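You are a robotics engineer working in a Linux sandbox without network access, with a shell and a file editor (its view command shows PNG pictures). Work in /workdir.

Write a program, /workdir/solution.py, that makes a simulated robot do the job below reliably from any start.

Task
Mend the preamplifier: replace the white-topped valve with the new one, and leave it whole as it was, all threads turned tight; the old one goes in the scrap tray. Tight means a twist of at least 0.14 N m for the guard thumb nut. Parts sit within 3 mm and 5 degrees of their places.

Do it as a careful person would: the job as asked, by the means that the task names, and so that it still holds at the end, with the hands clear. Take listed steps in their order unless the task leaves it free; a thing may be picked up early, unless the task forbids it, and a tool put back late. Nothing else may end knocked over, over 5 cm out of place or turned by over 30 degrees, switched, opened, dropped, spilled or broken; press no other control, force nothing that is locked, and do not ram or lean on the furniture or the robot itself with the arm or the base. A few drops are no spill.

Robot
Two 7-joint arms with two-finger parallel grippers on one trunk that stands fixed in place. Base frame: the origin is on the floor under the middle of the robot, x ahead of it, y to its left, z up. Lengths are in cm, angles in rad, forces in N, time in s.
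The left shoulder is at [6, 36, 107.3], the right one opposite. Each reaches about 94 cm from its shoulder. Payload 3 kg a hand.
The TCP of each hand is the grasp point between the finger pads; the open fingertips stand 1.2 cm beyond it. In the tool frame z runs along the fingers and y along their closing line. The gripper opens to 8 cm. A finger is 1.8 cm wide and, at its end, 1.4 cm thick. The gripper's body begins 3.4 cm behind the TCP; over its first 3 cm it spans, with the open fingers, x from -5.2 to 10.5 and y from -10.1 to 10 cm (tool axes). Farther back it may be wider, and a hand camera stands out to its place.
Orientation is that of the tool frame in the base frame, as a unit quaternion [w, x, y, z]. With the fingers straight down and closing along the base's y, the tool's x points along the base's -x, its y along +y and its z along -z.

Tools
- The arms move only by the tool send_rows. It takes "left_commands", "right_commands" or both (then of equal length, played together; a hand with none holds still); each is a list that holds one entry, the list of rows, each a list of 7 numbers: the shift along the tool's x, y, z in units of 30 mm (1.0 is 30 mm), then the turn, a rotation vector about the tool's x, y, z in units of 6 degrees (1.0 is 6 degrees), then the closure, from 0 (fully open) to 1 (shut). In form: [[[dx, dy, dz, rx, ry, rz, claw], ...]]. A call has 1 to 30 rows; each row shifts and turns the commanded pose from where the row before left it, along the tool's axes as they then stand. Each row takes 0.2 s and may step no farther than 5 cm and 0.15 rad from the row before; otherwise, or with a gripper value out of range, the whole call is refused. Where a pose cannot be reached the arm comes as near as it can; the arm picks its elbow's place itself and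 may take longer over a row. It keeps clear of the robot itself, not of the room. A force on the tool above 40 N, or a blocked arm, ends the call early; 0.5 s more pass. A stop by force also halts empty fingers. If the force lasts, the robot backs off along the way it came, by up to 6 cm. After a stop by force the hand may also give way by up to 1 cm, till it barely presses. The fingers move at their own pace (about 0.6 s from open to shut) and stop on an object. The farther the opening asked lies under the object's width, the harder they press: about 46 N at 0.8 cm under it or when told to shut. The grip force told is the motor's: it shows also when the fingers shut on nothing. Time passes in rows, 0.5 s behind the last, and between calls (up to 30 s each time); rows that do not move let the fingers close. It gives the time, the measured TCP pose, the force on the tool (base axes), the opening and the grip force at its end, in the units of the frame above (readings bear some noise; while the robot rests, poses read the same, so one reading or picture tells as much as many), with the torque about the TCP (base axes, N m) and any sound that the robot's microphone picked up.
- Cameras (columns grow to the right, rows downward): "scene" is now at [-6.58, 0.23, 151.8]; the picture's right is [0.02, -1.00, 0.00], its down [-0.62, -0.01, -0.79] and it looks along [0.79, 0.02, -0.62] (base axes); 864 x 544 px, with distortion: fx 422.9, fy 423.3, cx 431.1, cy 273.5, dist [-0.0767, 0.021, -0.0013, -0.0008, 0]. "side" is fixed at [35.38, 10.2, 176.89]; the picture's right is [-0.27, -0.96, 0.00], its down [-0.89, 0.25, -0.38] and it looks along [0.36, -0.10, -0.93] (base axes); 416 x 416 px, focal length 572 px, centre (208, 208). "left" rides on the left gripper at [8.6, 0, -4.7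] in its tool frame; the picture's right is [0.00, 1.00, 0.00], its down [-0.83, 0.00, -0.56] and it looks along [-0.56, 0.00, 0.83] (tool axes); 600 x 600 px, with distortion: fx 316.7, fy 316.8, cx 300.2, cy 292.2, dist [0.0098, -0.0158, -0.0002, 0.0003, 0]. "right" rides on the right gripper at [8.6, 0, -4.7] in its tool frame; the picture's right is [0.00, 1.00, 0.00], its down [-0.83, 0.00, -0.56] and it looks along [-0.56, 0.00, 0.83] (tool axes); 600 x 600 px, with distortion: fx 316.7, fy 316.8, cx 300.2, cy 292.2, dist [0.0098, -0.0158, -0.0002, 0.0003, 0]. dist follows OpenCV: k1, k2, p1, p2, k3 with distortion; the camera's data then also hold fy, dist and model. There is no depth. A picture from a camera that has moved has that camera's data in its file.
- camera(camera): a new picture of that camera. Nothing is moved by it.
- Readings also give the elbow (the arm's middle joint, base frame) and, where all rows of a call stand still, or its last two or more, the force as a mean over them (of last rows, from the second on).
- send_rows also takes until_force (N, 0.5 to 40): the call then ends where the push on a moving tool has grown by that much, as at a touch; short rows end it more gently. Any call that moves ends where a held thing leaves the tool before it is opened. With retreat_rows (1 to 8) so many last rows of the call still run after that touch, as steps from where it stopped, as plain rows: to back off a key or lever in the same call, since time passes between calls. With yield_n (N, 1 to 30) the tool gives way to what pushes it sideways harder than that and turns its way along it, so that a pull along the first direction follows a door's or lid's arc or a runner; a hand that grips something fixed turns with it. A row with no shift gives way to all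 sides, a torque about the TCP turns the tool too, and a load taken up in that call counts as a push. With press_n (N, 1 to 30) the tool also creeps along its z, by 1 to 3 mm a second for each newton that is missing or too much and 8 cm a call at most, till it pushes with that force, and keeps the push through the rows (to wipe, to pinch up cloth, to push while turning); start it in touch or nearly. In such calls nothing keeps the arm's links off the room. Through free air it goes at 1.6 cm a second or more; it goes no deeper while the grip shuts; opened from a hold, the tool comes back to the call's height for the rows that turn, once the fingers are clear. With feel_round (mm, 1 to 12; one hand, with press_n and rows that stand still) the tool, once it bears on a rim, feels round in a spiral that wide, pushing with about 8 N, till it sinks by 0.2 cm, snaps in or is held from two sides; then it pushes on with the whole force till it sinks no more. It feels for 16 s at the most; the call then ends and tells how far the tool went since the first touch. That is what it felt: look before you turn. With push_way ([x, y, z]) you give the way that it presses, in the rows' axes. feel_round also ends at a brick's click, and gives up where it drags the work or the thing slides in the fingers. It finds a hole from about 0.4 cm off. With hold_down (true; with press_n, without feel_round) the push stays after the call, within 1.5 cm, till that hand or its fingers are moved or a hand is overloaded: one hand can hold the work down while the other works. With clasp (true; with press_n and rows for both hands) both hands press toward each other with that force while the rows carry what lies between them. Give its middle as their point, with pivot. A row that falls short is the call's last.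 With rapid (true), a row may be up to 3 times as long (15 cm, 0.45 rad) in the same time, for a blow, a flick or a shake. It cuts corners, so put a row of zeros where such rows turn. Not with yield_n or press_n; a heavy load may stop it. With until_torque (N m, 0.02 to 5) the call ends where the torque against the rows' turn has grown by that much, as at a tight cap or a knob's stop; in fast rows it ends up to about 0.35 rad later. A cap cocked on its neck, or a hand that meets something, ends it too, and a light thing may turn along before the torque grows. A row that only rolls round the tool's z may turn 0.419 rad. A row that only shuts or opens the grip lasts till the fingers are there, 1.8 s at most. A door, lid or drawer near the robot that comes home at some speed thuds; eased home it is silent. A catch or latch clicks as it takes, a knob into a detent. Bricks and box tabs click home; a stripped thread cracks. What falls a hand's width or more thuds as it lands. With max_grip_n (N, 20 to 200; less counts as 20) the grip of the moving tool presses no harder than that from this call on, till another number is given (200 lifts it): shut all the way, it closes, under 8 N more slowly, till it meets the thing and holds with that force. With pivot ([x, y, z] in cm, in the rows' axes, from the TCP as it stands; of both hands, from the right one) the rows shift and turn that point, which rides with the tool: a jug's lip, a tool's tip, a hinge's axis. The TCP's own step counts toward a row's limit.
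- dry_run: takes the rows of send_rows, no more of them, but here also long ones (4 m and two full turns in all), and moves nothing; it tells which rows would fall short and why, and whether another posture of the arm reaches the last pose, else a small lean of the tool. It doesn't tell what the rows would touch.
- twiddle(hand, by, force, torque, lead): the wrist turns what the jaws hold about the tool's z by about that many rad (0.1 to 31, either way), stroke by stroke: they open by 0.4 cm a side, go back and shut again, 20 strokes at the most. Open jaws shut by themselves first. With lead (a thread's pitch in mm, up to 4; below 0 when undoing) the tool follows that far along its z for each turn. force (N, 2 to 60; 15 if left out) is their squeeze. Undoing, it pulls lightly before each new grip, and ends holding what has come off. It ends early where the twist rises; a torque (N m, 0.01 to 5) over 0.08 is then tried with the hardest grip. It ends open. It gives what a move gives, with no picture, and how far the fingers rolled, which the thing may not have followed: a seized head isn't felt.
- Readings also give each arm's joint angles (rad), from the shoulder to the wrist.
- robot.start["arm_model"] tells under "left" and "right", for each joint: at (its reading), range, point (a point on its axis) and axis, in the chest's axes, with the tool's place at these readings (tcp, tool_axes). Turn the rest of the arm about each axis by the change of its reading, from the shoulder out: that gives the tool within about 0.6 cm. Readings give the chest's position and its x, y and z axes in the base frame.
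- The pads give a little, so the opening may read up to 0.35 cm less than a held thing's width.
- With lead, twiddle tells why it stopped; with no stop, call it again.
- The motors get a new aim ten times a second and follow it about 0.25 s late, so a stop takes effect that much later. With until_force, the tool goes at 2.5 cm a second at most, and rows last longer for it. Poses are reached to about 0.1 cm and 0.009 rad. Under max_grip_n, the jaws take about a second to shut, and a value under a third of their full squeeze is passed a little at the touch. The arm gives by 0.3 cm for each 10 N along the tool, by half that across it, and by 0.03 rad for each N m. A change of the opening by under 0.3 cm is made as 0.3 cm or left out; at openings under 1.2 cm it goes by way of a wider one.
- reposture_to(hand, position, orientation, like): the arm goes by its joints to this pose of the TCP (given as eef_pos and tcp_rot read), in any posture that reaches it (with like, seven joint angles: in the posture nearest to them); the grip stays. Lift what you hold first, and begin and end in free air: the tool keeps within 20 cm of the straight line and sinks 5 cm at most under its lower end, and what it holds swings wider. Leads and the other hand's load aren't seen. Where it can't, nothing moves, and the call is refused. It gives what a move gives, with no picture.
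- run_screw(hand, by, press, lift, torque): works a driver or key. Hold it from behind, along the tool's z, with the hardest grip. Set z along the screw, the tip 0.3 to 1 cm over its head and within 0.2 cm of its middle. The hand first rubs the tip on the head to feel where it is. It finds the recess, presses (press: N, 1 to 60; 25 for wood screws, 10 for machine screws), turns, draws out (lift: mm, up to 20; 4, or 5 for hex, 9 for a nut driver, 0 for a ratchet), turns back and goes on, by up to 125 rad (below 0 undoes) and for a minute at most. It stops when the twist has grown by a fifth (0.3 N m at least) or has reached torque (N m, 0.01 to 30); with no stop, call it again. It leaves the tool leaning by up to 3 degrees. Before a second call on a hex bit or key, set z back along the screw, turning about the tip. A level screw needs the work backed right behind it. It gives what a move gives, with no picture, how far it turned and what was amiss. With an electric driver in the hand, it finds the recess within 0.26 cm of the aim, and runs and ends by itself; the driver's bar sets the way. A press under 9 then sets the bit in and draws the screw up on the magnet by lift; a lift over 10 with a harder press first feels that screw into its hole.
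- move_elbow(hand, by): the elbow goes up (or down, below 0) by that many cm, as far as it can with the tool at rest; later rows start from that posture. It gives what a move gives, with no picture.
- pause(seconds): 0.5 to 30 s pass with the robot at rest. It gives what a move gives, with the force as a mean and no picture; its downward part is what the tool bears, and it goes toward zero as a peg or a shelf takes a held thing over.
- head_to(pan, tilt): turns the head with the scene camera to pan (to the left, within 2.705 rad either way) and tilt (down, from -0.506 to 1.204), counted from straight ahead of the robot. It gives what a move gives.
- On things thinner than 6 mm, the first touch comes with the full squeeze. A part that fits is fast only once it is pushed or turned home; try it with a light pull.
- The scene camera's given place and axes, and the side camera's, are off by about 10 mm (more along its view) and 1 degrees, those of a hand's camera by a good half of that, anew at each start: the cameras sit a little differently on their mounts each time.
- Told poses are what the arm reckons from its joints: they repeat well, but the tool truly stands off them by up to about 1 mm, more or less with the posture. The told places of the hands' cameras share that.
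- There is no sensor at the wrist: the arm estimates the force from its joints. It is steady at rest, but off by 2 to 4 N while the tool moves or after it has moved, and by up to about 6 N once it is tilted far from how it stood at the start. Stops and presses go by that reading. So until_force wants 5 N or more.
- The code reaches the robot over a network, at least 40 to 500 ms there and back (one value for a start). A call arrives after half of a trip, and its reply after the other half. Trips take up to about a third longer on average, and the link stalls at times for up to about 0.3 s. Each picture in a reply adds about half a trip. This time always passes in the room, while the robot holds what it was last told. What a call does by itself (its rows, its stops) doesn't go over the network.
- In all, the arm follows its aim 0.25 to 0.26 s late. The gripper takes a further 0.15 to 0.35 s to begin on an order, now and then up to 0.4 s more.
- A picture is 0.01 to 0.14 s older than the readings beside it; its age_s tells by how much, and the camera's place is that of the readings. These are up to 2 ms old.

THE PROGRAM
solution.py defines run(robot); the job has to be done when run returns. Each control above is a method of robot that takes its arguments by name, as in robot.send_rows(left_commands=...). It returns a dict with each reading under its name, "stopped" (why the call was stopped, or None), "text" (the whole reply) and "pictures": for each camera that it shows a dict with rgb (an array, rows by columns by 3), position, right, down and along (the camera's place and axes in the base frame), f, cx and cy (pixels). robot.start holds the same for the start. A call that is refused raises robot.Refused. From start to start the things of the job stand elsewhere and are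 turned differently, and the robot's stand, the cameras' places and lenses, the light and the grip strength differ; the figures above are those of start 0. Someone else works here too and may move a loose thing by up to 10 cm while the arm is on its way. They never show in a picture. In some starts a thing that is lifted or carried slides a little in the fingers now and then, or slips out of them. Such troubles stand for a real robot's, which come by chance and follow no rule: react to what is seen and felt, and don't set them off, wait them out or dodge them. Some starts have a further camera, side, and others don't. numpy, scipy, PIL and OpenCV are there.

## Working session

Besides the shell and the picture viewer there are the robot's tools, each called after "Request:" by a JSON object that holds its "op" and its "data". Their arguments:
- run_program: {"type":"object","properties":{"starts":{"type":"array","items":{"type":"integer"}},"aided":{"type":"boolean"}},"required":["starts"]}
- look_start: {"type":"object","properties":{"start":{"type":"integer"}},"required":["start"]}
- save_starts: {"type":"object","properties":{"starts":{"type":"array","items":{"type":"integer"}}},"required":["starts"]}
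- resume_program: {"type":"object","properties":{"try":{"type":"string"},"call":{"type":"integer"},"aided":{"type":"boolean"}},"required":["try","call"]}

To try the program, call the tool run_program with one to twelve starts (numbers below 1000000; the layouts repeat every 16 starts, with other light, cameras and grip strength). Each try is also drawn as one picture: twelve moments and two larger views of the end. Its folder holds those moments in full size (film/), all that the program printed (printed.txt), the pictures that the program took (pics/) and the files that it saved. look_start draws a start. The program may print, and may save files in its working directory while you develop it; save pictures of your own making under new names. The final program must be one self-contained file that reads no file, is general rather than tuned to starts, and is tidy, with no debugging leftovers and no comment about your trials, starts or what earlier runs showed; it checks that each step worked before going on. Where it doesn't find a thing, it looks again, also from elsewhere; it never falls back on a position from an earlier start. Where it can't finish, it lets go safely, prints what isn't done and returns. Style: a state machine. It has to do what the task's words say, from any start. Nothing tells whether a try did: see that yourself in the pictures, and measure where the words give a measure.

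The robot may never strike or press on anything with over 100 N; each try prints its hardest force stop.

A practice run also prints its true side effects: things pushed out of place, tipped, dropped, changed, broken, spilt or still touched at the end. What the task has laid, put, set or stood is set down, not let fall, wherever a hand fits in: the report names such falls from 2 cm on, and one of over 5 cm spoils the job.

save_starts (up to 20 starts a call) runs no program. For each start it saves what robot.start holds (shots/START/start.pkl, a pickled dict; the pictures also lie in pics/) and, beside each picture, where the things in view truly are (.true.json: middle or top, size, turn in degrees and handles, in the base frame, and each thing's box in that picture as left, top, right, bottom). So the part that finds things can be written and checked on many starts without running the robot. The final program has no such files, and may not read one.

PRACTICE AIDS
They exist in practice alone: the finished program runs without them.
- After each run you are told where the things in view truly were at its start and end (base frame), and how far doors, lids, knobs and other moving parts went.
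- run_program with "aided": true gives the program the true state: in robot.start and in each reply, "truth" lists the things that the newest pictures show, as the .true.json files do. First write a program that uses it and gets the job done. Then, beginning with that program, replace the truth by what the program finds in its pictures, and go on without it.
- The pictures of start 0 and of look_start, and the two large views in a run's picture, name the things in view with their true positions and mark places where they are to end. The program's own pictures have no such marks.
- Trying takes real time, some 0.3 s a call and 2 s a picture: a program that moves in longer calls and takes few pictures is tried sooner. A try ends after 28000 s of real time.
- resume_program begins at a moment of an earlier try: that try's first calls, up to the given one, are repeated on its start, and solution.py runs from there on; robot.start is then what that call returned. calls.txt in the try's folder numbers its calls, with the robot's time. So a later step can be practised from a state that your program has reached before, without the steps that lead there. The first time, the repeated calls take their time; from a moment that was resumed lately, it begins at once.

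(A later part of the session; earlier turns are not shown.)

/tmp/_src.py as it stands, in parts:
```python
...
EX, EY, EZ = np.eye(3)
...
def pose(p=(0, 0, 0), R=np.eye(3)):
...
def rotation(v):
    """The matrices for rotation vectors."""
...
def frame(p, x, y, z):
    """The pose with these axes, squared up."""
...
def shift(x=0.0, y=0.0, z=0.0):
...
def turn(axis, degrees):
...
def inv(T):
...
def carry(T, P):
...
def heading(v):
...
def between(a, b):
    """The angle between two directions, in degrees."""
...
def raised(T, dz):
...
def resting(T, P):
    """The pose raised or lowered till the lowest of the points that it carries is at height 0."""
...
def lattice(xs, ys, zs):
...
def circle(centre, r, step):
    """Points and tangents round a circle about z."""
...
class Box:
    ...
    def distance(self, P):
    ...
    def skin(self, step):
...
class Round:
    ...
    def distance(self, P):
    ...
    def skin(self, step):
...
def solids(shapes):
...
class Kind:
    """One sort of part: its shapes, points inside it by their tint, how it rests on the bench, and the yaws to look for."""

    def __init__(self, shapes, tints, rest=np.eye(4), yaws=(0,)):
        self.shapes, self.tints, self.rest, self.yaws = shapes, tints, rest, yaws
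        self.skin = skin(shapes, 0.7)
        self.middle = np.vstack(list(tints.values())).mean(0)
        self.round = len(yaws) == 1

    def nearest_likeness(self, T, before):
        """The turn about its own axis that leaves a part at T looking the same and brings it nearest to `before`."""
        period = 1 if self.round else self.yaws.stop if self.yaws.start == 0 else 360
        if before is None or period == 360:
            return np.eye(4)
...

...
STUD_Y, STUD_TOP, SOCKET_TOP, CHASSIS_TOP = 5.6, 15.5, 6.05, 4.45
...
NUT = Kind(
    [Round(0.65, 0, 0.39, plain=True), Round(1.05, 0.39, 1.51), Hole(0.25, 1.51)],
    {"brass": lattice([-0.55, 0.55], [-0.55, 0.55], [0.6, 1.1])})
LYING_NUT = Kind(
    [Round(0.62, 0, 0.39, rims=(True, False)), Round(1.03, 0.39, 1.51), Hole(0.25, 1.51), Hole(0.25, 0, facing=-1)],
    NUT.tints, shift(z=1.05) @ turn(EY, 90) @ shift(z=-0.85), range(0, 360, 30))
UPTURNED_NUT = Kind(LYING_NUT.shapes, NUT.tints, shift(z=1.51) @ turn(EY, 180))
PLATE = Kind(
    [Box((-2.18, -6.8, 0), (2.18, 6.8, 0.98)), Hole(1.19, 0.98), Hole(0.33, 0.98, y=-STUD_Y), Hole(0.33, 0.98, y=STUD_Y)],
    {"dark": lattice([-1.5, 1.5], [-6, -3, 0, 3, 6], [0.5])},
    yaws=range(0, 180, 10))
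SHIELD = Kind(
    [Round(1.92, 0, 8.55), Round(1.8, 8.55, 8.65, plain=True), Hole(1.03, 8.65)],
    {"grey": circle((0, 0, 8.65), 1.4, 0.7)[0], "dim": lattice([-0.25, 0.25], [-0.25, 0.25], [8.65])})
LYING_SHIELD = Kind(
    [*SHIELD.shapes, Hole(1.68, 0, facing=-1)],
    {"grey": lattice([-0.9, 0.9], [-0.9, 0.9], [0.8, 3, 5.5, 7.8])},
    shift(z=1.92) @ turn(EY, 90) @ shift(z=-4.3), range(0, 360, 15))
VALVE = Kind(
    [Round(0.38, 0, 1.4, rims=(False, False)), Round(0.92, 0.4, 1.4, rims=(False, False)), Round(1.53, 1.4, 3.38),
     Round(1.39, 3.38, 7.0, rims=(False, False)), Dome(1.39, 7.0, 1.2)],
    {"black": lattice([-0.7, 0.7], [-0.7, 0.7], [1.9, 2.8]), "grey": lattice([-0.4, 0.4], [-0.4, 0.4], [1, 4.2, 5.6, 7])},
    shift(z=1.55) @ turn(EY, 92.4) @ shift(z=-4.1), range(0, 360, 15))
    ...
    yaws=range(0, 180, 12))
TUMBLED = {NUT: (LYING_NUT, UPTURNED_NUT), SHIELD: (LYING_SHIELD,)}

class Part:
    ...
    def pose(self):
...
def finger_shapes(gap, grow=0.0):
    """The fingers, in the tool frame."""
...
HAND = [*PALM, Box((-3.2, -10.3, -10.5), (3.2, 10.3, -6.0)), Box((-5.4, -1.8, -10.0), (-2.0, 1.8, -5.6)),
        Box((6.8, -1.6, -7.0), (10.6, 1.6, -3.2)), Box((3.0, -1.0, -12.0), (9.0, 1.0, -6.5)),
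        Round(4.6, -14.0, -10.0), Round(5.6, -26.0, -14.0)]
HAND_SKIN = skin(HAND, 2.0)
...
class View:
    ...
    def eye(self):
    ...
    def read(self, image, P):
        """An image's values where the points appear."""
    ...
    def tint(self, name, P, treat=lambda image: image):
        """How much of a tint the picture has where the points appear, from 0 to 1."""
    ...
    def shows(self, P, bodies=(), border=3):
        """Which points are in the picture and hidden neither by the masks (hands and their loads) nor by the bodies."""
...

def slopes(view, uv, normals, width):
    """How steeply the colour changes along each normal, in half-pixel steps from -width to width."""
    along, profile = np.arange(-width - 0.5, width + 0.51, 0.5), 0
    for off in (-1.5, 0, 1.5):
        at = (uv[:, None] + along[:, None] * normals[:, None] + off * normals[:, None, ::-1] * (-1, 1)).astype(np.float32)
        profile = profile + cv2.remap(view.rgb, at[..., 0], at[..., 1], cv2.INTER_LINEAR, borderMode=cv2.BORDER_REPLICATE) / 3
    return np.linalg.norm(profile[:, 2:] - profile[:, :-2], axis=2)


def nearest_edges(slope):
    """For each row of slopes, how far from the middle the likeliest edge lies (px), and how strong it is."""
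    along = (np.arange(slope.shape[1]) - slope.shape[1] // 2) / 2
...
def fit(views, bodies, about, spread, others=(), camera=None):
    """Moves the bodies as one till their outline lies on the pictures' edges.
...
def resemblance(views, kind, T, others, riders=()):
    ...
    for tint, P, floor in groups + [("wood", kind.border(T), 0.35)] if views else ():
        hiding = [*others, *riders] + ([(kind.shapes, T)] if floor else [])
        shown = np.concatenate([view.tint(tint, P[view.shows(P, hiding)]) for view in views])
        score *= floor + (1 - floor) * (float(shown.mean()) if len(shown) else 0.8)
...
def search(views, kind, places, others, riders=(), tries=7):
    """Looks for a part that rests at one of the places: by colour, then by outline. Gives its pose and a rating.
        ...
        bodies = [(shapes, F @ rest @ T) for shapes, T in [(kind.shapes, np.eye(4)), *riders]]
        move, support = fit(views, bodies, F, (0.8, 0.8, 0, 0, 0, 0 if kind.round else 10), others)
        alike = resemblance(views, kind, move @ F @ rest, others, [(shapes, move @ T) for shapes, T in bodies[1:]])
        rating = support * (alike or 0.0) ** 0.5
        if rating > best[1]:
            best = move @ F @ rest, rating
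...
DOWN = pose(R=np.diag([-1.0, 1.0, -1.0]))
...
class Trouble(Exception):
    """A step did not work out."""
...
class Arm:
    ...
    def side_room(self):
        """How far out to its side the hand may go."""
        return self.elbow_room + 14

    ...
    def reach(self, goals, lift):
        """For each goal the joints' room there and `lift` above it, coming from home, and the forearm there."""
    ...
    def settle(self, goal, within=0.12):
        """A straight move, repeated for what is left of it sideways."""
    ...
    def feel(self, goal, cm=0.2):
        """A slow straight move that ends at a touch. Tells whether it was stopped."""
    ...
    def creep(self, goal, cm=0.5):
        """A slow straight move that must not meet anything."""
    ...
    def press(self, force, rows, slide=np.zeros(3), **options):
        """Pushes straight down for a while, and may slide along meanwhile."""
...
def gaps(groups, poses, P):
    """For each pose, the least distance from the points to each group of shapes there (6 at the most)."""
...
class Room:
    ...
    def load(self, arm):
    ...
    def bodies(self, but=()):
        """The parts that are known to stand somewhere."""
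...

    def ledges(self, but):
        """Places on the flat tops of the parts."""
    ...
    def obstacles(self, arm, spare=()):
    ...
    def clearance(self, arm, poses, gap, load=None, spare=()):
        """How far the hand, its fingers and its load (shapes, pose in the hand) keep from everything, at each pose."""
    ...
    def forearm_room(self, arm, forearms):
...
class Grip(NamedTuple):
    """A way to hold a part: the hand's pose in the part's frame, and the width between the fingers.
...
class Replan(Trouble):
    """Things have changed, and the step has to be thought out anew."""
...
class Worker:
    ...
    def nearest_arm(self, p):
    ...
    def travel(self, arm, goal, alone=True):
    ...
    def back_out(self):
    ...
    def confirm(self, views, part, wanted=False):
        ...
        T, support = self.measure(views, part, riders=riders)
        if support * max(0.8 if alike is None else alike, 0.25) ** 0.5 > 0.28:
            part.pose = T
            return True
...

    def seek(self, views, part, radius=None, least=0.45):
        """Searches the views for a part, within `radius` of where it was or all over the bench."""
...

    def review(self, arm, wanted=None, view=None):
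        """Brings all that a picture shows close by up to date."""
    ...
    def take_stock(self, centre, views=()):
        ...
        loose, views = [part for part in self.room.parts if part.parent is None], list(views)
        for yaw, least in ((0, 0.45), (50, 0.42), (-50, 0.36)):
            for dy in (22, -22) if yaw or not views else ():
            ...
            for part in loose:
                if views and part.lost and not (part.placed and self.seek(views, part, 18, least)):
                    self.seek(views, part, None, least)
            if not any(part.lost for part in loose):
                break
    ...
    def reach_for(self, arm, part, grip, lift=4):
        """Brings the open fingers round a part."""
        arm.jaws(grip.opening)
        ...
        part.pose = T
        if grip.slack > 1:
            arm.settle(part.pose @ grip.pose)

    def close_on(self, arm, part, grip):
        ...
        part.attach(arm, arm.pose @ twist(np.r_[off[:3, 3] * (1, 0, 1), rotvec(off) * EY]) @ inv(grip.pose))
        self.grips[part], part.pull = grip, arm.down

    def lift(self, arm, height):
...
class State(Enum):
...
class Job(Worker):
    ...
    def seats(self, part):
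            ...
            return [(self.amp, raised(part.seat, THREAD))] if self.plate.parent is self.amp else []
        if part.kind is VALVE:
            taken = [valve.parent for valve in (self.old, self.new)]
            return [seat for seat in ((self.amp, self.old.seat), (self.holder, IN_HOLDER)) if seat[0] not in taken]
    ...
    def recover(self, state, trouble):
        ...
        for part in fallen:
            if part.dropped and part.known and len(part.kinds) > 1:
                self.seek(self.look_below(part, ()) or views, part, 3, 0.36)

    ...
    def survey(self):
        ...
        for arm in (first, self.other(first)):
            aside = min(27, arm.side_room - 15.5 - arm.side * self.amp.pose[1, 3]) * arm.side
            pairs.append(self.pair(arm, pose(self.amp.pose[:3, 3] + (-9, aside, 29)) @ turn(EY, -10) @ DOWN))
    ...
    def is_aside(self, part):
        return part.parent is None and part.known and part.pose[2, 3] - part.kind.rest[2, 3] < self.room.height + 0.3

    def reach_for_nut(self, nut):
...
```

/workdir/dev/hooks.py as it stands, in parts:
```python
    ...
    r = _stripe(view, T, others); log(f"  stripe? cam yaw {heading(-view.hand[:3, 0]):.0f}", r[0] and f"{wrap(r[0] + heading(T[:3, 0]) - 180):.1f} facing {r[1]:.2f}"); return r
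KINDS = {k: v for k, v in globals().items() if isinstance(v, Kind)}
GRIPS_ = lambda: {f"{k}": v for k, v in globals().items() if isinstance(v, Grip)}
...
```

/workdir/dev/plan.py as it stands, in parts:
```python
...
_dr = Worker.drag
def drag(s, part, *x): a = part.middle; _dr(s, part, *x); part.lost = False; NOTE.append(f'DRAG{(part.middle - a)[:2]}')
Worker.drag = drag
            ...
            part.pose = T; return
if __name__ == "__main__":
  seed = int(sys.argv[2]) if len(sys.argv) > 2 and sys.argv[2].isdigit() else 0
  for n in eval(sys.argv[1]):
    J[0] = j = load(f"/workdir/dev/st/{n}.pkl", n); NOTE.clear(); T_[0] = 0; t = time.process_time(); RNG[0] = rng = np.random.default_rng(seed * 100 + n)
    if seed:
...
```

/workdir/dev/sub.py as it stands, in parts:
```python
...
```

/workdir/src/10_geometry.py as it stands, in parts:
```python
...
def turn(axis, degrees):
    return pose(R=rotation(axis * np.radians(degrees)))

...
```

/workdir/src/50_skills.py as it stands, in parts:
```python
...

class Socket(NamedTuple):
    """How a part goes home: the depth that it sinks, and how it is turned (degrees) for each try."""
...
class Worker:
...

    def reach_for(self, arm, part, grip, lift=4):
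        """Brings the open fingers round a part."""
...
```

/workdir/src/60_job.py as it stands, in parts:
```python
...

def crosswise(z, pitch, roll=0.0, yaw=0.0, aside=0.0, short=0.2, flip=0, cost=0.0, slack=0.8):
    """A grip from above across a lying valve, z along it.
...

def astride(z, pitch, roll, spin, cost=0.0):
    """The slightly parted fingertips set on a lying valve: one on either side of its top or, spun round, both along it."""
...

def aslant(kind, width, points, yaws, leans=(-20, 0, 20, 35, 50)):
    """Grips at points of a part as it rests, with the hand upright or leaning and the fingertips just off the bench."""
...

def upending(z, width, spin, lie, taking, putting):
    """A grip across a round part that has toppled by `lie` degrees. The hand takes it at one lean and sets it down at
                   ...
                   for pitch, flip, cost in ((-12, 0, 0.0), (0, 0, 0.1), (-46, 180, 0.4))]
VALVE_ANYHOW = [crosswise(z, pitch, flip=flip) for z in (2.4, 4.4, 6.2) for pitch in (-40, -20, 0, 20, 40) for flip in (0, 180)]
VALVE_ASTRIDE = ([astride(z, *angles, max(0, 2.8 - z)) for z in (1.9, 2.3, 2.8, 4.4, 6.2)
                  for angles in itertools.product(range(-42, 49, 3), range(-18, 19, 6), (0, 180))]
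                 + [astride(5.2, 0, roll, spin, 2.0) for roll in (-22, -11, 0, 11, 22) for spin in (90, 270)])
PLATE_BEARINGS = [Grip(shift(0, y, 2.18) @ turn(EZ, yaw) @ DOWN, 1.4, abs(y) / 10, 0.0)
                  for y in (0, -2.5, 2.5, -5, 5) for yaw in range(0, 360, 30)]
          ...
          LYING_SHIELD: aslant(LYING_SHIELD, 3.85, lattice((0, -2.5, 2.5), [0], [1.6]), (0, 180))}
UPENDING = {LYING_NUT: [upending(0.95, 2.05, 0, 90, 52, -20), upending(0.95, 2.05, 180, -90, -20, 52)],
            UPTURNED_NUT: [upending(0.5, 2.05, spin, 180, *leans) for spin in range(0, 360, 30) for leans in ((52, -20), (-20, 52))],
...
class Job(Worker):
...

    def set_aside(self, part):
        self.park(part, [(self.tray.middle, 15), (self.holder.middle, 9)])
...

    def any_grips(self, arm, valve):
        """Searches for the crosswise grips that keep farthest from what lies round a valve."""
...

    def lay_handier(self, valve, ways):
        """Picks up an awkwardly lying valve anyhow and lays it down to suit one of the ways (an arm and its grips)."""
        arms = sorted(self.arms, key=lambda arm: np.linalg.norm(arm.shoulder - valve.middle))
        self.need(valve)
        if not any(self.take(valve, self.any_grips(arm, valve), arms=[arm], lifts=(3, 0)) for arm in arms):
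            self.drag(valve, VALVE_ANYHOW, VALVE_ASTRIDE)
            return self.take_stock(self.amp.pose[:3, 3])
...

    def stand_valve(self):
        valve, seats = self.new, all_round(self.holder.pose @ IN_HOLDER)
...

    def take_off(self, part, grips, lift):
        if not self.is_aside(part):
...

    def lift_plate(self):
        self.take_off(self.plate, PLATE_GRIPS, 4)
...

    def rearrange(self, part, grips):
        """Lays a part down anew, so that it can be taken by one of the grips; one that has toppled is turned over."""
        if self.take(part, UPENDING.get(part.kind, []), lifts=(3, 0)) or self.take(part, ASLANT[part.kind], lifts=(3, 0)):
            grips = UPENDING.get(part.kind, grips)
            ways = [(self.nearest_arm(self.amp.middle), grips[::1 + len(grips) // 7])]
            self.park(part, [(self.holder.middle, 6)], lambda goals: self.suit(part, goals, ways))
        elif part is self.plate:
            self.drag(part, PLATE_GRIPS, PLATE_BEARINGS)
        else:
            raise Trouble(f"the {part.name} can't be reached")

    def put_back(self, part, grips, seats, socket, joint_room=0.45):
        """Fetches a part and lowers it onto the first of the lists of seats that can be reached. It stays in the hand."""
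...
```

```bash
cd /workdir && cp -r src /tmp/src_038 && cat > /tmp/e.py <<'E'
exec(open('/workdir/dev/sub.py').read())
# vision
span(20,'def slopes(','def nearest_edges','''def slopes(view, uv, normals, width):
    """How steeply the colour changes along each normal, in half-pixel steps from -width to width; more so in the dark."""
    along, profile = np.arange(-width - 0.5, width + 0.51, 0.5), 0
    for off in (-1.5, 0, 1.5):
        at = (uv[:, None] + along[:, None] * normals[:, None] + off * normals[:, None, ::-1] * (-1, 1)).astype(np.float32)
        profile = profile + cv2.remap(view.rgb, at[..., 0], at[..., 1], cv2.INTER_LINEAR, borderMode=cv2.BORDER_REPLICATE) / 3
    boost = np.clip(130 / (profile.mean((1, 2)) + 35), 1, 2)
    return np.linalg.norm(profile[:, 2:] - profile[:, :-2], axis=2) * boost[:, None]


''')
sub(20,'''        hiding = [*others, *riders] + ([(kind.shapes, T)] if floor else [])
        shown = np.concatenate([view.tint(tint, P[view.shows(P, hiding)]) for view in views])''',
'''        own = [s for s in solids(kind.shapes) if s.distance(carry(inv(T), P)).min() > 0.05]
        shown = np.concatenate([view.tint(tint, P[view.shows(P, [*others, *riders, (own, T)])]) for view in views])''')
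sub(20,'''        move, support = fit(views, bodies, F, (0.8, 0.8, 0, 0, 0, 0 if kind.round else 10), others)
''','''        spread = (0.8, 0.8, 0.6, 9, 9, 10) if kind.propped else (0.8, 0.8, 0, 0, 0, 0 if kind.round else 10)
        move, support = fit(views, bodies, F @ pose(carry(rest, kind.middle)), spread, others)
''')
sub(20,'''        rating = support * (alike or 0.0) ** 0.5
''','''        rating = support * (alike or 0.0) ** 0.5 - 0.07 * kind.propped
''')
# kinds
sub(15,'''    """One sort of part: its shapes, points inside it by their tint, how it rests on the bench, and the yaws to look for."""

    def __init__(self, shapes, tints, rest=np.eye(4), yaws=(0,)):
        self.shapes, self.tints, self.rest, self.yaws = shapes, tints, rest, yaws
''','''    """One sort of part: its shapes, points inside it by their tint, how it rests on the bench, and the yaws to look for.

    A part that is propped up on something tells as `level` what it is when it lies flat.
    """

    def __init__(self, shapes, tints, rest=np.eye(4), yaws=(0,), level=None):
        self.shapes, self.tints, self.rest, self.yaws = shapes, tints, rest, yaws
        self.level, self.propped = level or self, level is not None
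''')
sub(15,'''    def nearest_likeness(self, T, before):
        """The turn about its own axis that leaves a part at T looking the same and brings it nearest to `before`."""
        period = 1 if self.round else self.yaws.stop if self.yaws.start == 0 else 360
''','''    def tilted(self, axis, angles):
        """The kinds for this one, propped up by these angles about a level axis."""
        return [Kind(self.shapes, self.tints, resting(turn(axis, angle) @ self.rest, self.skin), range(0, 360, 15), self)
                for angle in angles]

    def nearest_likeness(self, T, before):
        """The turn about its own axis that leaves a part at T looking the same and brings it nearest to `before`."""
        period = 1 if self.round else self.yaws.stop if self.yaws.start == 0 else 360
''')
sub(15,'''TUMBLED = {NUT: (LYING_NUT, UPTURNED_NUT), SHIELD: (LYING_SHIELD,)}''',
'''TUMBLED = {NUT: [LYING_NUT, UPTURNED_NUT], SHIELD: [LYING_SHIELD]}
PROPPED = {PLATE: PLATE.tilted(EX, (11, 28, 48)) + PLATE.tilted(EY, (22, 55)),
           VALVE: VALVE.tilted(EY, (-45, -20, 20, 45)), SHIELD: LYING_SHIELD.tilted(EY, (-45, -20, 20, 45))}''')
# confirm, seek
sub(50,'''        if support * max(0.8 if alike is None else alike, 0.25) ** 0.5 > 0.28:
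''','''        close = np.linalg.norm(views[0].eye[:3, 3] - part.middle) < 17
        if support * max(0.8 if alike is None else alike, 0.6 if close else 0.25) ** 0.5 > 0.3:
''')
span(50,'    def seek(','    def review(','''    def seek(self, views, part, radius=None, least=0.47):
        """Searches the views for a part, within `radius` of where it was or wherever the bench is free.

        One that has fallen may lie on another part, have toppled or be propped up on something.
        """
        places, riders = self.room.places(0.5), self.riders(part)
        if part.dropped:
            places = np.vstack([places, self.room.ledges([part])])
        places = places[np.linalg.norm((places - part.middle)[:, :2], axis=1) < radius if radius else self.room.vacant(places)]
        others, carried = self.room.bodies([part, *riders]), [(rider.kind.shapes, rider.local) for rider in riders]
        find = lambda kind: (kind, *search(views, kind, places, others, carried, 12 if part.dropped and not kind.propped else 7))
        finds = list(map(find, part.kinds if part.dropped else [part.kind]))
        if part.dropped and radius and max(rating for *_, rating in finds) < 0.62:
            finds += map(find, PROPPED.get(part.kinds[0], ()))
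        kind, T, rating = max(finds, key=lambda found: found[2])
        part.lost = rating < least
        if not part.lost:
            part.kind, part.pose = kind, T @ kind.nearest_likeness(T, part.local)
        return not part.lost

''')
sub(50,'((0, 0.45), (50, 0.42), (-50, 0.36))','((0, 0.47), (50, 0.44), (-50, 0.38))')
sub(50,'''                if views and part.lost and not (part.placed and self.seek(views, part, 18, least)):
                    self.seek(views, part, None, least)
''','''                if views and part.lost and part.placed:
                    self.seek(views, part, 18, least)
                if views and part.lost and (yaw or not part.placed):
                    self.seek(views, part, None, least)
''')
sub(40,'''    def ledges(self, but):''','''    def vacant(self, places):
        """Which of the places have nothing tall standing on them."""
        tall = self.clutter[np.abs(self.clutter[:, 2] - self.height - 7.5) < 2.5]
        return KDTree(tall[:, :2]).query_ball_point(places[:, :2], 2.0, return_length=True) < 5

    def ledges(self, but):''')
sub(50,'''        self.grips[part], part.pull = grip, arm.down
''','''        self.grips[part], part.kind, part.pull = grip, part.kind.level, arm.down
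''')
# bench touch
sub(50,'''        if grip.slack > 1:
            arm.settle(part.pose @ grip.pose)
''','''        hand = part.pose @ grip.pose if grip.slack > 1 else arm.pose
        if carry(hand, skin(finger_shapes(grip.opening), 9))[:, 2].min() < self.room.height + 0.3:
            arm.feel(raised(hand, -0.2), 0.1)
            hand = raised(hand, max(0, arm.pose[2, 3] + 0.2 - hand[2, 3]))
            arm.move(hand)
        arm.settle(hand)
''')
sub(50,'''        """Brings the open fingers round a part."""''','''        """Brings the open fingers round a part. Where they come near the bench, they feel for it and keep just off it."""''')
sub(30,'return self.elbow_room + 14','return self.elbow_room + 16')
sub(60,'aside = min(27, arm.side_room - 15.5 -','aside = min(27, arm.side_room - 17.5 -')
sub(60,'if part.kind is VALVE:\n            taken','if part in (self.old, self.new):\n            taken')
sub(60,'''            if part.dropped and part.known and len(part.kinds) > 1:
                self.seek(self.look_below(part, ()) or views, part, 3, 0.36)''','''            if part.dropped and part.known:
                self.seek(self.look_below(part, ()) or views, part, 4, 0.38)''')
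sub(60,'''        return part.parent is None and part.known and part.pose[2, 3] - part.kind.rest[2, 3] < self.room.height + 0.3
''','''        flat = part.parent is None and part.known and not part.kind.propped
        return flat and part.pose[2, 3] - part.kind.rest[2, 3] < self.room.height + 0.3
''')
E
python3 /tmp/e.py; sed -i 's/^KINDS = {k: v for k, v in globals().items() if isinstance(v, Kind)}/KINDS = {**{k: v for k, v in globals().items() if isinstance(v, Kind)}, **{f"PROPPED{i}_{n}": k for i, ks in enumerate(PROPPED.values()) for n, k in enumerate(ks)}}/' dev/hooks.py dev/off.py
cat > /tmp/t.py <<'E'
exec(open('/workdir/dev/off.py').read())
import time
j,arm,v=at('038_start58',232); j2,_,v2=at('038_start58',234)
p=j.plate; print(p.lost,p.dropped,p.middle)
t=time.time(); print(j.seek([v,v2],p,18), time.time()-t, p.middle, between(p.pose[:3,2],EZ), heading(p.pose[:3,0]), p.kind.propped)
for k in [PLATE]+PROPPED[PLATE]:
    places=j.room.places(.5); places=places[np.linalg.norm((places-p.middle)[:,:2],axis=1)<18]
    T,r=search([v,v2],k,places,j.room.bodies([p])); print(round(r,2), None if T is None else (carry(T,k.middle), between(T[:3,2],EZ)))
save([draw(x,[p.body],s=2,crop=330) for x in (v,v2)],2)
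E
OMP_NUM_THREADS=1 python3 /tmp/t.py
```

```text
True True [71.05 35.78 80.28]
True 3.0686750411987305 [69.86 34.02 81.53] 10.933480285443201 51.33307053079725 True
0.27 (array([70.76, 33.91, 80.28]), 0.0)
0.78 (array([69.86, 34.02, 81.53]), 10.933480285443201)
0.23 (array([68.81, 34.12, 82.91]), 15.706159208169428)
0.09 (array([67.03, 37.31, 85.09]), 50.46690500581852)
0.44 (array([69.95, 34.06, 81.45]), 12.100848156732697)
0.16 (array([69.87, 33.8 , 81.1 ]), 43.59734068463392)
```

View /tmp/a.png

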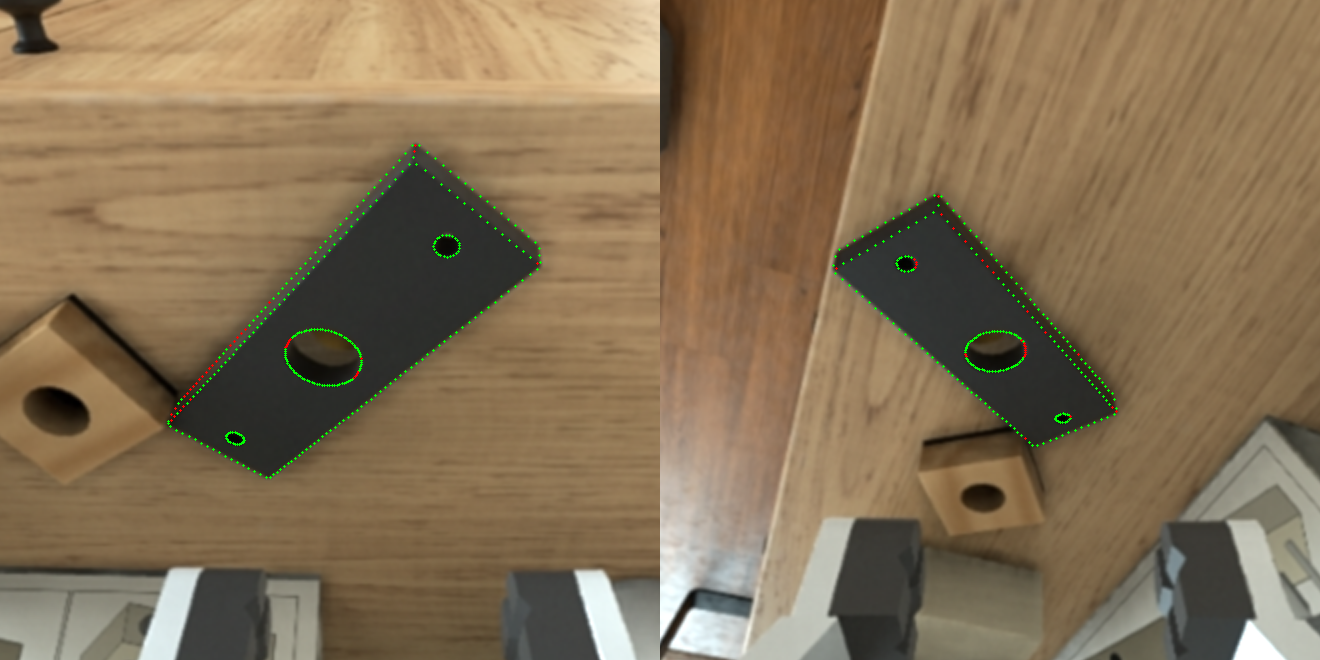

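```bash
cd /workdir && cat > /tmp/e.py <<'E'
exec(open('/workdir/dev/sub.py').read())
span(60,'def aslant(','def upending(','''def aslant(kind, width, points, yaws, leans=(-20, 0, 20, 35, 50), cost=0.0):
    """Grips at points of a part as it rests, with the hand upright or leaning and the fingertips just off the bench."""
    grips, tips = [], skin(finger_shapes(0), 9)
    for point, yaw, lean in itertools.product(points, yaws, leans):
        T = pose(point) @ turn(EZ, yaw) @ turn(EY, lean) @ DOWN @ shift(z=-0.6)
        T = inv(kind.rest) @ raised(T, max(0, 0.15 - carry(T, tips)[:, 2].min()))
        dear = cost + abs(lean) / 100 + np.linalg.norm(point[:2]) / 15
        grips += [Grip(T, width, dear), Grip(T, width, dear + 0.5, 0.8)]
    return grips


def bearings_on(kind, points):
    """Ways to set the fingertips, side by side, on points on top of a part as it rests."""
    return [Grip(inv(kind.rest) @ pose(point) @ turn(EZ, yaw) @ turn(EY, lean) @ DOWN @ shift(0.9 * np.sign(lean), 0, -1.2),
                 0.4, abs(lean) / 60 + np.linalg.norm(point[:2]) / 10, 0.0)
            for point, yaw, lean in itertools.product(points, range(0, 360, 15), (-20, 0, 20, 40))]


''')
span(60,'PLATE_BEARINGS = ','UPENDING = ','''ASLANT = {NUT: aslant(NUT, 2.05, [(0, 0, 1)], range(0, 360, 15)),
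          LYING_NUT: aslant(LYING_NUT, 2.05, [(0.1, 0, 1.05)], (0, 180))
          + aslant(LYING_NUT, 1.5, lattice([-0.1], (0, -0.4, 0.4), [1.05]), (90, 270), cost=0.3),
          UPTURNED_NUT: aslant(UPTURNED_NUT, 2.05, [(0, 0, 0.6)], range(0, 360, 15)),
          PLATE: aslant(PLATE, 4.36, lattice([0], (0, -2.5, 2.5, -4.5, 4.5), [0.75]), (90, 270)),
          SHIELD: aslant(SHIELD, 3.85, [(0, 0, 7)], range(0, 360, 20), (-40, -20, 0, 20, 40, 60, 75)),
          LYING_SHIELD: aslant(LYING_SHIELD, 3.85, lattice((0, -2.5, 2.5), [0], [1.6]), (0, 180))}
BEARINGS = {NUT: bearings_on(NUT, [(0, 0, 1.51)]), UPTURNED_NUT: bearings_on(UPTURNED_NUT, [(0, 0, 1.51)]),
            LYING_NUT: bearings_on(LYING_NUT, [(0.1, 0, 2.1)]),
            PLATE: bearings_on(PLATE, lattice([0], (-2.5, 2.5, -5, 5), [0.98])),
            LYING_SHIELD: bearings_on(LYING_SHIELD, lattice((0, -2.5, 2.5), [0], [3.84]))}
''')
span(60,'    def take_off(','    def lift_plate(','''    def pick_up(self, part):
        """Gets a part that lies about into a hand by any grip. One that is hemmed in has to be drawn out first."""
        grips = ASLANT[part.kind.level]
        if not self.take(part, grips, lifts=(3, 0)):
            self.drag(part, sorted(grips, key=lambda grip: grip.cost)[:24], BEARINGS.get(part.kind.level, []))
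            raise Replan(f"the {part.name} had to be drawn out")

    def take_off(self, part, grips, lift):
        if not self.is_aside(part):
            if part.parent is None:
                self.pick_up(part)
            elif not self.take(part, grips, lifts=(lift, 0)):
                raise Trouble(f"the {part.name} can't be reached")
            self.set_aside(part)

''')
span(60,'    def rearrange(','    def put_back(','''    def rearrange(self, part, grips):
        """Lays a part down anew, so that it can be taken by one of the grips; one that has toppled is turned over."""
        if not self.take(part, UPENDING.get(part.kind, []), lifts=(3, 0)):
            self.pick_up(part)
        grips = UPENDING.get(part.kind, grips)
        ways = [(self.nearest_arm(self.amp.middle), grips[::1 + len(grips) // 7])]
        self.park(part, [(self.holder.middle, 6)], lambda goals: self.suit(part, goals, ways))

''')
span(50,'    def drag(',None,'''    def plan_drag(self, arm, part, grips, bearings):
        """How to bear on a part and where to draw it, such that one of the grips gains room: (rating, bearing, move)."""
        spare, shares = [part, *self.arms], np.linspace(0, 1, 5)
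        rating = self.rate(arm, part, [part.pose], bearings, 2)[:, 0] - [bearing.cost for bearing in bearings]
        bearings = [bearings[k] for k in np.argsort(-rating)[:40] if rating[k] > -np.inf]
        if not bearings:
            return -np.inf, None, None
        moves = np.vstack([circle((0, 0, 0), far, far / 3.5)[0] for far in (2, 3.5, 5)])
        things = self.room.obstacles(arm, spare)
        free = [gaps([(part.kind.shapes, np.eye(4))], pose(u * moves) @ part.pose, things)[0] for u in shares]
        inset = self.room.inset(carry(part.pose, part.kind.skin) + np.vstack([moves, 0 * EX])[:, None]).min(1)
        room = [self.room.clearance(arm, pose(moves) @ part.pose @ grip.pose, grip.opening, spare=spare) for grip in grips]
        room = np.minimum(np.array(room), 1.2).sum(1)
        gain = (room.max(0) + room.mean(0)) / 3 + np.minimum(inset[:-1], 3) / 8 - 0.03 * np.linalg.norm(moves, axis=1)
        gain[(np.min(free, 0) < np.minimum(free[0], 0.4) - 0.15) | (inset[:-1] < min(1, inset[-1]))] = -np.inf
        rating = np.min([self.rate(arm, part, pose(u * moves) @ part.pose, bearings, 2) for u in shares[::2]], 0) / 2 + 2 * gain
        rating -= [[bearing.cost] for bearing in bearings]
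        row, column = np.unravel_index(rating.argmax(), rating.shape)
        return rating.max(), bearings[row], moves[column]

    def drag(self, part, grips, bearings):
        """Bears on a hemmed-in part with the fingertips and draws it to where one of the grips has room."""
        rating, bearing, move, arm = max(((*self.plan_drag(arm, part, grips, bearings), arm) for arm in self.arms),
                                         key=lambda plan: plan[0])
        if rating == -np.inf:
            raise Trouble(f"the {part.name} can't be reached")
        hand = lambda height: raised(part.pose @ bearing.pose, height)
        arm.jaws(bearing.opening)
        self.travel(arm, hand(2))
        self.review(arm, part)
        arm.settle(hand(2))
        self.way_out = arm, arm.pose[:3, 3]
        arm.creep(hand(0.5))
        arm.feel(hand(-0.9), 0.1)
        arm.press(7, 3)
        height = arm.pose[2, 3]
        for _ in range(5):
            if arm.pose[2, 3] > height - 0.4:
                arm.press(7, 5, move / 5)
        part.pose, part.lost = pose(move) @ part.pose, True
        self.way_out = arm, np.r_[arm.pose[:2, 3], height + 2]
        self.back_out()
        arm.jaws(5)
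''')
E
python3 /tmp/e.py
cat > dev/mc.py <<'E'
"""coverage of displaced / dropped parts: mc.py LAYOUTS trials"""
_argv = __import__("sys").argv
_s = open("/workdir/dev/plan.py").read(); exec(_s[:_s.index('if __name__ == "__main__"')])
import copy
class Halt(Exception): pass
def upto(j, state, stop):
    f = getattr(Job, stop.name.lower())
    def h(s): raise Halt
    setattr(Job, stop.name.lower(), h)
    try:
        with contextlib.redirect_stdout(io.StringIO()): j.run(state)
    except Halt: pass
    setattr(Job, stop.name.lower(), f)
    for a in j.arms: put(a, a.home, a.home_joints)
def place(j, part, rng, kind, near, radius):
    for _ in range(300):
        p = near + np.r_[rng.uniform(-1, 1, 2) * radius, 0]; p[2] = j.room.height
        T = pose(p) @ turn(EZ, rng.uniform(0, 360)) @ kind.rest
        others = j.room.bodies([part])
        if part in j.nuts and j.amp.kind.shapes[0].distance(carry(inv(j.amp.pose), p + EZ)) < -0.6: T = raised(T, CHASSIS_TOP + .01)
        P = carry(T, kind.skin)
        if j.room.inset(p) > 1.5 and distance(others, P).min() > 0 and KDTree(j.room.clutter).query(P)[0].min() > 1.0 and KDTree(j.room.clutter[j.room.clutter[:, 2] < j.room.height + 4, :2]).query(P[:, :2])[0].min() > 0.7 and p[0] < j.amp.pose[0, 3] + 12:
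            part.kind, part.pose = kind, T; return True
def verdict(j, part, grips):
    if part.kind is part.kinds[0] and j.choose(part, grips, lifts=(4, 0)): return "direct"
    if j.choose(part, UPENDING.get(part.kind, []), lifts=(3, 0)): return "upend"
    g = ASLANT[part.kind]
    if j.choose(part, g, lifts=(3, 0)): return "aslant"
    return "drag" if max(j.plan_drag(a, part, sorted(g, key=lambda grip: grip.cost)[:24], BEARINGS.get(part.kind, []))[0] for a in j.arms) > -np.inf else "NONE"
tot = Counter(); bad = []
for n in eval(_argv[1]):
    J[0] = j = load(f"/workdir/dev/st/{n}.pkl", n); rng = np.random.default_rng(n); st = State.STAND_VALVE; NOTE.clear()
    for stop, part, grips, kinds in ((State.FIT_SHIELD, j.shield, SHIELD_GRIPS, [LYING_SHIELD, SHIELD]), (State.FIT_PLATE, j.plate, PLATE_GRIPS, [PLATE]), (State.TIGHTEN_NUTS, j.nuts[0], NUT_GRIPS, [NUT, LYING_NUT, LYING_NUT, UPTURNED_NUT])):
        upto(j, st, stop); st = stop; T0 = part.pose
        if stop is State.FIT_SHIELD: print(n, " ".join(x for x in NOTE if "@" in x), flush=True)
        for k in range(int(_argv[2])):
            for how in ("moved", "dropped"):
                part.kind, part.pose = part.kinds[0], T0
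                if how == "moved": jostle(j, part, rng)
                else:
                    u = rng.uniform(0, 1)
                    if not place(j, part, rng, kinds[k % len(kinds)], j.amp.pose[:3, 3] * u + T0[:3, 3] * (1 - u), 8): continue
                v = verdict(j, part, grips); name = [a for a, b in KINDS.items() if b is part.kind][0]
                tot[name, how, v] += 1
                if v == "NONE": print("   ", n, name, how, (part.middle - j.amp.pose[:3, 3]).round(1), "yaw", round(heading((part.pose @ inv(part.kind.rest))[:3, 0])), flush=True)
        part.kind, part.pose = part.kinds[0], T0
for k in sorted({k[:2] for k in tot}): print(k, {v: tot[(*k, v)] for v in ("direct", "upend", "aslant", "drag", "NONE") if tot[(*k, v)]})
E
(OMP_NUM_THREADS=1 timeout 570 python3 dev/mc.py "range(0,8)" 12 > /tmp/m1.txt 2>&1 & OMP_NUM_THREADS=1 timeout 570 python3 dev/mc.py "range(8,16)" 12 > /tmp/m2.txt 2>&1; wait); cat /tmp/m1.txt /tmp/m2.txt
```

```text
0 l:left@[-2,23] r:right@[0,-37] l:guard@[0,31] l:shield@[-2,39]
    0 NUT dropped [6.1 6.9 5.3] yaw -41
    0 LYING_NUT dropped [-2.7  6.6  5.5] yaw 11
1 l:left@[0,27] l:right@[-2,-19] l:guard@[-2,41] l:shield@[4,-15]
    1 LYING_NUT dropped [-1.8  6.6  5.5] yaw -66
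    1 NUT moved [ 7.8 29.6  0.8] yaw 0
2 l:new@[1,28] l:left@[-2,34] r:right@[6,-42] l:guard@[0,44] l:shield@[0,28]
    2 LYING_SHIELD dropped [-4.1 10.4  1.9] yaw 44
    2 PLATE dropped [ 7.2 31.6  0.5] yaw -147
    2 NUT dropped [-5.5 -6.6  0.8] yaw -97
    2 NUT moved [ 7.2 36.9  0.8] yaw 180
    2 LYING_NUT dropped [-2.4  9.4  1. ] yaw 141
3 l:left@[-2,21] l:right@[-2,27] l:guard@[0,35] l:shield@[-2,-15]
    3 LYING_NUT dropped [3.8 5.8 5.5] yaw 11
    3 LYING_NUT dropped [ 3.1 -3.7  5.5] yaw 92
    3 NUT dropped [6.4 7.2 5.3] yaw 24
4 l:left@[-2,22] r:right@[0,-36] l:guard@[0,30] l:shield@[4,22]
    4 NUT dropped [3.2 9.  0.8] yaw 64
    4 LYING_NUT dropped [6.6 6.9 5.5] yaw -26
    4 UPTURNED_NUT dropped [2.4 6.  5.1] yaw -121
    4 LYING_NUT dropped [-0.8  7.2  5.5] yaw -121
    4 UPTURNED_NUT dropped [-0.8  4.1  5.1] yaw -18
    4 NUT dropped [-0.  -3.4  5.3] yaw 92
    4 LYING_NUT dropped [5.5 6.9 5.5] yaw -6
5 l:new@[3,24] l:left@[0,28] l:right@[-2,-16] l:guard@[0,44] l:shield@[6,22]
8 l:new@[1,24] l:left@[0,28] l:right@[-2,-18] l:guard@[0,36] l:shield@[-2,22]
    8 PLATE dropped [ 7.1 36.9  0.5] yaw 17
    8 NUT moved [ 8.1 27.9  0.8] yaw 0
    8 LYING_NUT dropped [1.  4.4 5.5] yaw 158
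    8 UPTURNED_NUT dropped [-1.9  9.4  0.7] yaw 10
9 l:new@[0,26] l:left@[0,26] r:right@[8,-38] l:guard@[0,34] l:shield@[6,22]
    9 LYING_NUT dropped [-1.5  2.9  5.5] yaw -152
    9 LYING_NUT dropped [-4.7  4.2  1. ] yaw -2
    9 NUT dropped [-1.3  7.   5.3] yaw -171
10 l:new@[1,23] l:left@[0,25] l:right@[-2,-17] l:guard@[0,33] l:shield@[-2,43]
    10 LYING_SHIELD dropped [ 6.  41.5  1.9] yaw 131
    10 SHIELD moved [ 4.8 50.2  8.7] yaw 60
    10 PLATE dropped [-5.9  8.8  0.5] yaw -30
    10 LYING_NUT dropped [2.8 3.1 5.5] yaw -130
11 l:new@[1,25] l:left@[-2,25] l:right@[-2,-21] l:guard@[2,47] l:shield@[-2,-15]
    11 NUT dropped [-2.9  4.9  5.3] yaw 67
    11 LYING_NUT dropped [-1.1  3.8  5.5] yaw 87
    11 UPTURNED_NUT dropped [-1.8  3.5  5.1] yaw 83
    11 NUT dropped [-3.  -2.4  5.3] yaw 53
    11 LYING_NUT dropped [4.  9.9 1. ] yaw -162
12 l:left@[-2,24] l:right@[-2,30] l:guard@[2,48] l:shield@[-2,38]
    12 SHIELD moved [ 7.6 41.1  8.7] yaw 60
    12 PLATE dropped [-4.3 14.6  0.5] yaw 155
    12 NUT dropped [3.6 9.3 0.8] yaw -45
    12 LYING_NUT dropped [-2.7  2.7  5.5] yaw -164
    12 NUT dropped [ 4.2 10.6  0.8] yaw -126
    12 NUT moved [ 6.5 27.4  0.8] yaw 60
    12 LYING_NUT dropped [2.5 5.  5.5] yaw 175
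    12 UPTURNED_NUT dropped [ 6.1 11.1  0.7] yaw 110
13 l:left@[-2,28] l:right@[-2,-20] l:guard@[0,36] l:shield@[-2,-14]
```

```bash
cd /workdir && cat > /tmp/e.py <<'E'
exec(open('/workdir/dev/sub.py').read())
sub(10,'''    return pose(R=rotation(axis * np.radians(degrees)))''','''    return pose(R=rotation(np.multiply.outer(np.radians(degrees), axis)))''')
span(60,'def crosswise(','def astride(','''def crosswise(z, pitch, roll=0.0, short=0.2, flip=0, cost=0.0, slack=0.8):
    """A grip from above across a lying valve, z along it.

    The hand leans to the pins by `pitch`; unless it is flipped round, its camera is on the dome's side.
    """
    T = frame((0, 0, z), EZ, -EY, EX) @ turn(EX, roll) @ turn(EY, pitch) @ turn(EZ, flip) @ shift(z=-short)
    return Grip(T, 2.75, cost, slack)


''')
span(60,'def aslant(','def bearings_on(','')
sub(60,'''VALVE_ANYHOW = [crosswise(z, pitch, flip=flip) for z in (2.4, 4.4, 6.2) for pitch in (-40, -20, 0, 20, 40) for flip in (0, 180)]
''','')
span(60,'VALVE_ASTRIDE = ','UPENDING = ','''PINCHES = [Pinch(VALVE, 2.9, (-2.4, 0, 1.65), (2.8, 0, 1.43), (0, 180), roll=20),
           Pinch(NUT, 2.05, (0, 0, 1.0), (0, 0, 1.0), range(0, 360, 3)),
           Pinch(UPTURNED_NUT, 2.05, (0, 0, 0.6), (0, 0, 0.6), range(0, 360, 3)),
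           Pinch(LYING_NUT, 2.05, (0.1, 0, 1.05), (0.1, 0, 1.05), (0, 180), roll=20, skew=18),
           Pinch(LYING_NUT, 1.5, (-0.1, 0, 1.05), (-0.1, 0, 1.05), (90, 270), skew=12),
           Pinch(PLATE, 4.36, (0, -5, 0.6), (0, 5, 0.6), (90, 270)),
           Pinch(SHIELD, 3.85, (0, 0, 3), (0, 0, 7.5), range(0, 360, 3)),
           Pinch(LYING_SHIELD, 3.85, (-3.2, 0, 1.92), (3.2, 0, 1.92), (0, 180), roll=20)]
BEARINGS = {VALVE: [astride(z, *angles, max(0, 2.8 - z)) for z in (1.9, 2.3, 2.8, 4.4, 6.2)
                    for angles in itertools.product(range(-42, 49, 3), range(-18, 19, 6), (0, 180))]
            + [astride(5.2, 0, roll, spin, 2.0) for roll in (-22, -11, 0, 11, 22) for spin in (90, 270)],
            NUT: bearings_on(NUT, [(0, 0, 1.51)]), UPTURNED_NUT: bearings_on(UPTURNED_NUT, [(0, 0, 1.51)]),
            LYING_NUT: bearings_on(LYING_NUT, [(0.1, 0, 2.1)]),
            PLATE: bearings_on(PLATE, lattice([0], (-2.5, 2.5, -5, 5), [0.98])),
            LYING_SHIELD: bearings_on(LYING_SHIELD, lattice((0, -2.5, 2.5), [0], [3.84]))}
''')
span(60,'    def any_grips(','    def stand_valve(','''    def lay_handier(self, valve, ways):
        """Picks up an awkwardly lying valve anyhow and lays it down to suit one of the ways (an arm and its grips)."""
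        self.pick_up(valve)
        self.park(valve, [(self.holder.middle, 9)], lambda goals: self.suit(valve, goals, ways) - np.abs(goals[:, 1, 2]) / 2)

''')
span(60,'    def pick_up(','    def take_off(','')
sub(60,'''    def set_aside(self, part):''','''    def pick_up(self, part):
        """Gets a part that lies about into a hand by any grip. One that is hemmed in has to be drawn out first."""
        self.need(part)
        pinches = [pinch for pinch in PINCHES if pinch.kind is part.kind.level]
        for arm in sorted(self.arms, key=lambda arm: np.linalg.norm(arm.shoulder - part.middle)):
            if part.parent or self.take(part, self.roomiest(arm, part, pinches), arms=[arm], lifts=(3, 0)):
                return
        self.drag(part, [grip for pinch in pinches for grip in pinch.samples], BEARINGS.get(part.kind.level, []))
        raise Replan(f"the {part.name} had to be drawn out")

    def set_aside(self, part):''')
sub(50,'''class Socket(NamedTuple):''','''class Pinch:
    """A family of grips on a part as it rests: the pads meet between two points, with the hand at one of the yaws.

    A row of numbers picks one: the yaw, the share of the way between the points, the hand's lean and roll, where the
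    part sits across and along the pads, and by what angle and distance the fingers come down askew.
    """

    def __init__(self, kind, width, a, b, yaws, roll=0, skew=7):
        self.kind, self.width, self.ends, self.yaws = kind, width, np.array([a, b], float), yaws
        self.low, self.high = np.array([(0, 0, -45, -roll, -0.5, 0.1, -skew, -0.4), (0, 1, 80, roll, 0.5, 0.85, skew, 0.4)])
        self.samples = self.grips(np.array([(yaw, share, lean, 0, 0, 0.4, 0, 0) for yaw in yaws[::1 + len(yaws) // 12]
                                            for share, lean in ((0.5, 0), (0.15, 30), (0.85, 30))]))

    def grips(self, rows):
        yaw, share, lean, roll, across, short, skew, aside = rows.T
        upright = pose(self.ends[0] + np.outer(share, self.ends[1] - self.ends[0])) @ turn(EZ, yaw)
        hands = upright @ turn(EX, roll) @ turn(EY, lean) @ DOWN @ pose(np.outer(across, EX) - np.outer(short, EZ))
        lowest = lambda P: (hands[:, 2, :3] @ P.T).min(1) + hands[:, 2, 3]
        hands[:, 2, 3] += np.maximum(0, 0.15 - lowest(skin(finger_shapes(self.width), 9)))
        steep = lowest(HAND_SKIN) < 0.5
        rests = turn(EZ, yaw) @ turn(EY, np.clip(lean, -15, 45) - lean) @ turn(EZ, -yaw) @ self.kind.rest
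        costs = np.abs(rows[:, 1:] - (0.5, 0, 0, 0, 0.3, 0, 0)) @ (0.2, 0.004, 0.01, 0.8, 0.6, 0.03, 0.6) + 0.5 * steep
        return [Grip(T, self.width, cost, 0.8, askew, rest if tipped else None) for T, cost, askew, rest, tipped
                in zip(inv(self.kind.rest) @ hands, costs, turn(EZ, skew) @ pose(np.outer(aside, EY)), rests, steep)]


class Socket(NamedTuple):''')
sub(50,'''    def reach_for(self''','''    def roomiest(self, arm, part, pinches):
        """Searches the families for the grips that keep farthest from what lies round a part."""
        dice, grips = self.room.dice, []
        for pinch in pinches:
            tried = dice.uniform(pinch.low, pinch.high, (1600, 8))
            tried[:, 0] = dice.choice(pinch.yaws, 1600)
            for scatter in (0.1, 0.05, 0.02, 0.0):
                found = pinch.grips(tried)
                hands, costs = part.pose @ np.array([grip.approach for grip in found]), np.array([grip.cost for grip in found])
                hand, fingers = np.minimum(*[self.room.clearance(arm, raised(hands, up), found[0].opening, spare=[part, *self.arms])
                                             for up in (0, 3)])
                hand = np.minimum(hand, gaps([(HAND, np.eye(4))], hands, carry(part.pose, part.kind.skin))[0] + 0.2)
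                merit = np.minimum(np.minimum(hand - 0.4, fingers), 0.4) + 0.05 * np.minimum(hand, 2.5) - 0.15 * costs
                best = np.argsort(-merit)[:300]
                room, forearms = arm.reach(hands[best], 3)
                best = best[np.argsort(-merit[best] + (room < 0.15) + (self.room.forearm_room(arm, forearms) < 0.5))[:30]]
                change = dice.normal(0, scatter, (300, 8)) * (pinch.high - pinch.low)
                tried = np.repeat(tried[best], 10, 0)
                tried[:, 1:] = np.clip(tried + change, pinch.low, pinch.high)[:, 1:]
            grips += [found[k] for k in best if hand[k] > 0.4]
        return grips + [grip._replace(cost=grip.cost - 0.5, slack=1.8, askew=np.eye(4)) for grip in grips]

    def reach_for(self''')
E
python3 /tmp/e.py
python3 - <<'E'
s=open('/workdir/dev/mc.py').read()
i=s.index('    g = ASLANT[part.kind]'); k=s.index('tot = Counter()')
s=s[:i]+'''    P = [p for p in PINCHES if p.kind is part.kind]
    if any(j.choose(part, j.roomiest(a, part, P), arms=[a], lifts=(3, 0)) for a in sorted(j.arms, key=lambda arm: np.linalg.norm(arm.shoulder - part.middle))): return "aslant"
    return "drag" if max(j.plan_drag(a, part, [g for p in P for g in p.samples], BEARINGS.get(part.kind, []))[0] for a in j.arms) > -np.inf else "NONE"
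'''+s[k:]
s=s.replace('if v == "NONE": print(','if v == "NONE": pickle.dump((n, {p.name: (p.parent and p.parent.name, p.local, [a for a, b in KINDS.items() if b is p.kind][0]) for p in j.room.parts}, part.name), open(f"/tmp/none_{n}_{sum(tot.values())}.pkl", "wb")); print(sum(tot.values()), ')
open('/workdir/dev/mc.py','w').write(s)
E
(OMP_NUM_THREADS=1 timeout 570 python3 dev/mc.py "[0,2,4]" 12 > /tmp/m1.txt 2>&1 & OMP_NUM_THREADS=1 timeout 570 python3 dev/mc.py "[8,10,12]" 12 > /tmp/m2.txt 2>&1; wait); cat /tmp/m1.txt /tmp/m2.txt
```

```text
0 l:left@[-2,23] r:right@[0,-37] l:guard@[0,31] l:shield@[-2,39]
58     0 NUT dropped [6.1 6.9 5.3] yaw -41
2 l:new@[1,28] l:left@[-2,34] r:right@[6,-42] l:guard@[0,44] l:shield@[0,28]
116     2 PLATE dropped [ 7.2 31.6  0.5] yaw -147
139     2 NUT moved [ 7.2 36.9  0.8] yaw 180
140     2 LYING_NUT dropped [-2.4  9.4  1. ] yaw 141
4 l:left@[-2,22] r:right@[0,-36] l:guard@[0,30] l:shield@[4,22]
194     4 NUT dropped [3.2 9.  0.8] yaw 64
8 l:new@[1,24] l:left@[0,28] l:right@[-2,-18] l:guard@[0,36] l:shield@[-2,22]
38     8 PLATE dropped [ 7.1 36.9  0.5] yaw 17
62     8 LYING_NUT dropped [1.  4.4 5.5] yaw 158
10 l:new@[1,23] l:left@[0,25] l:right@[-2,-17] l:guard@[0,33] l:shield@[-2,43]
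123     10 LYING_NUT dropped [2.8 3.1 5.5] yaw -130
12 l:left@[-2,24] l:right@[-2,30] l:guard@[2,48] l:shield@[-2,38]
192     12 NUT dropped [3.6 9.3 0.8] yaw -45
200     12 NUT dropped [ 4.2 10.6  0.8] yaw -126
210     12 LYING_NUT dropped [2.5 5.  5.5] yaw 175
```

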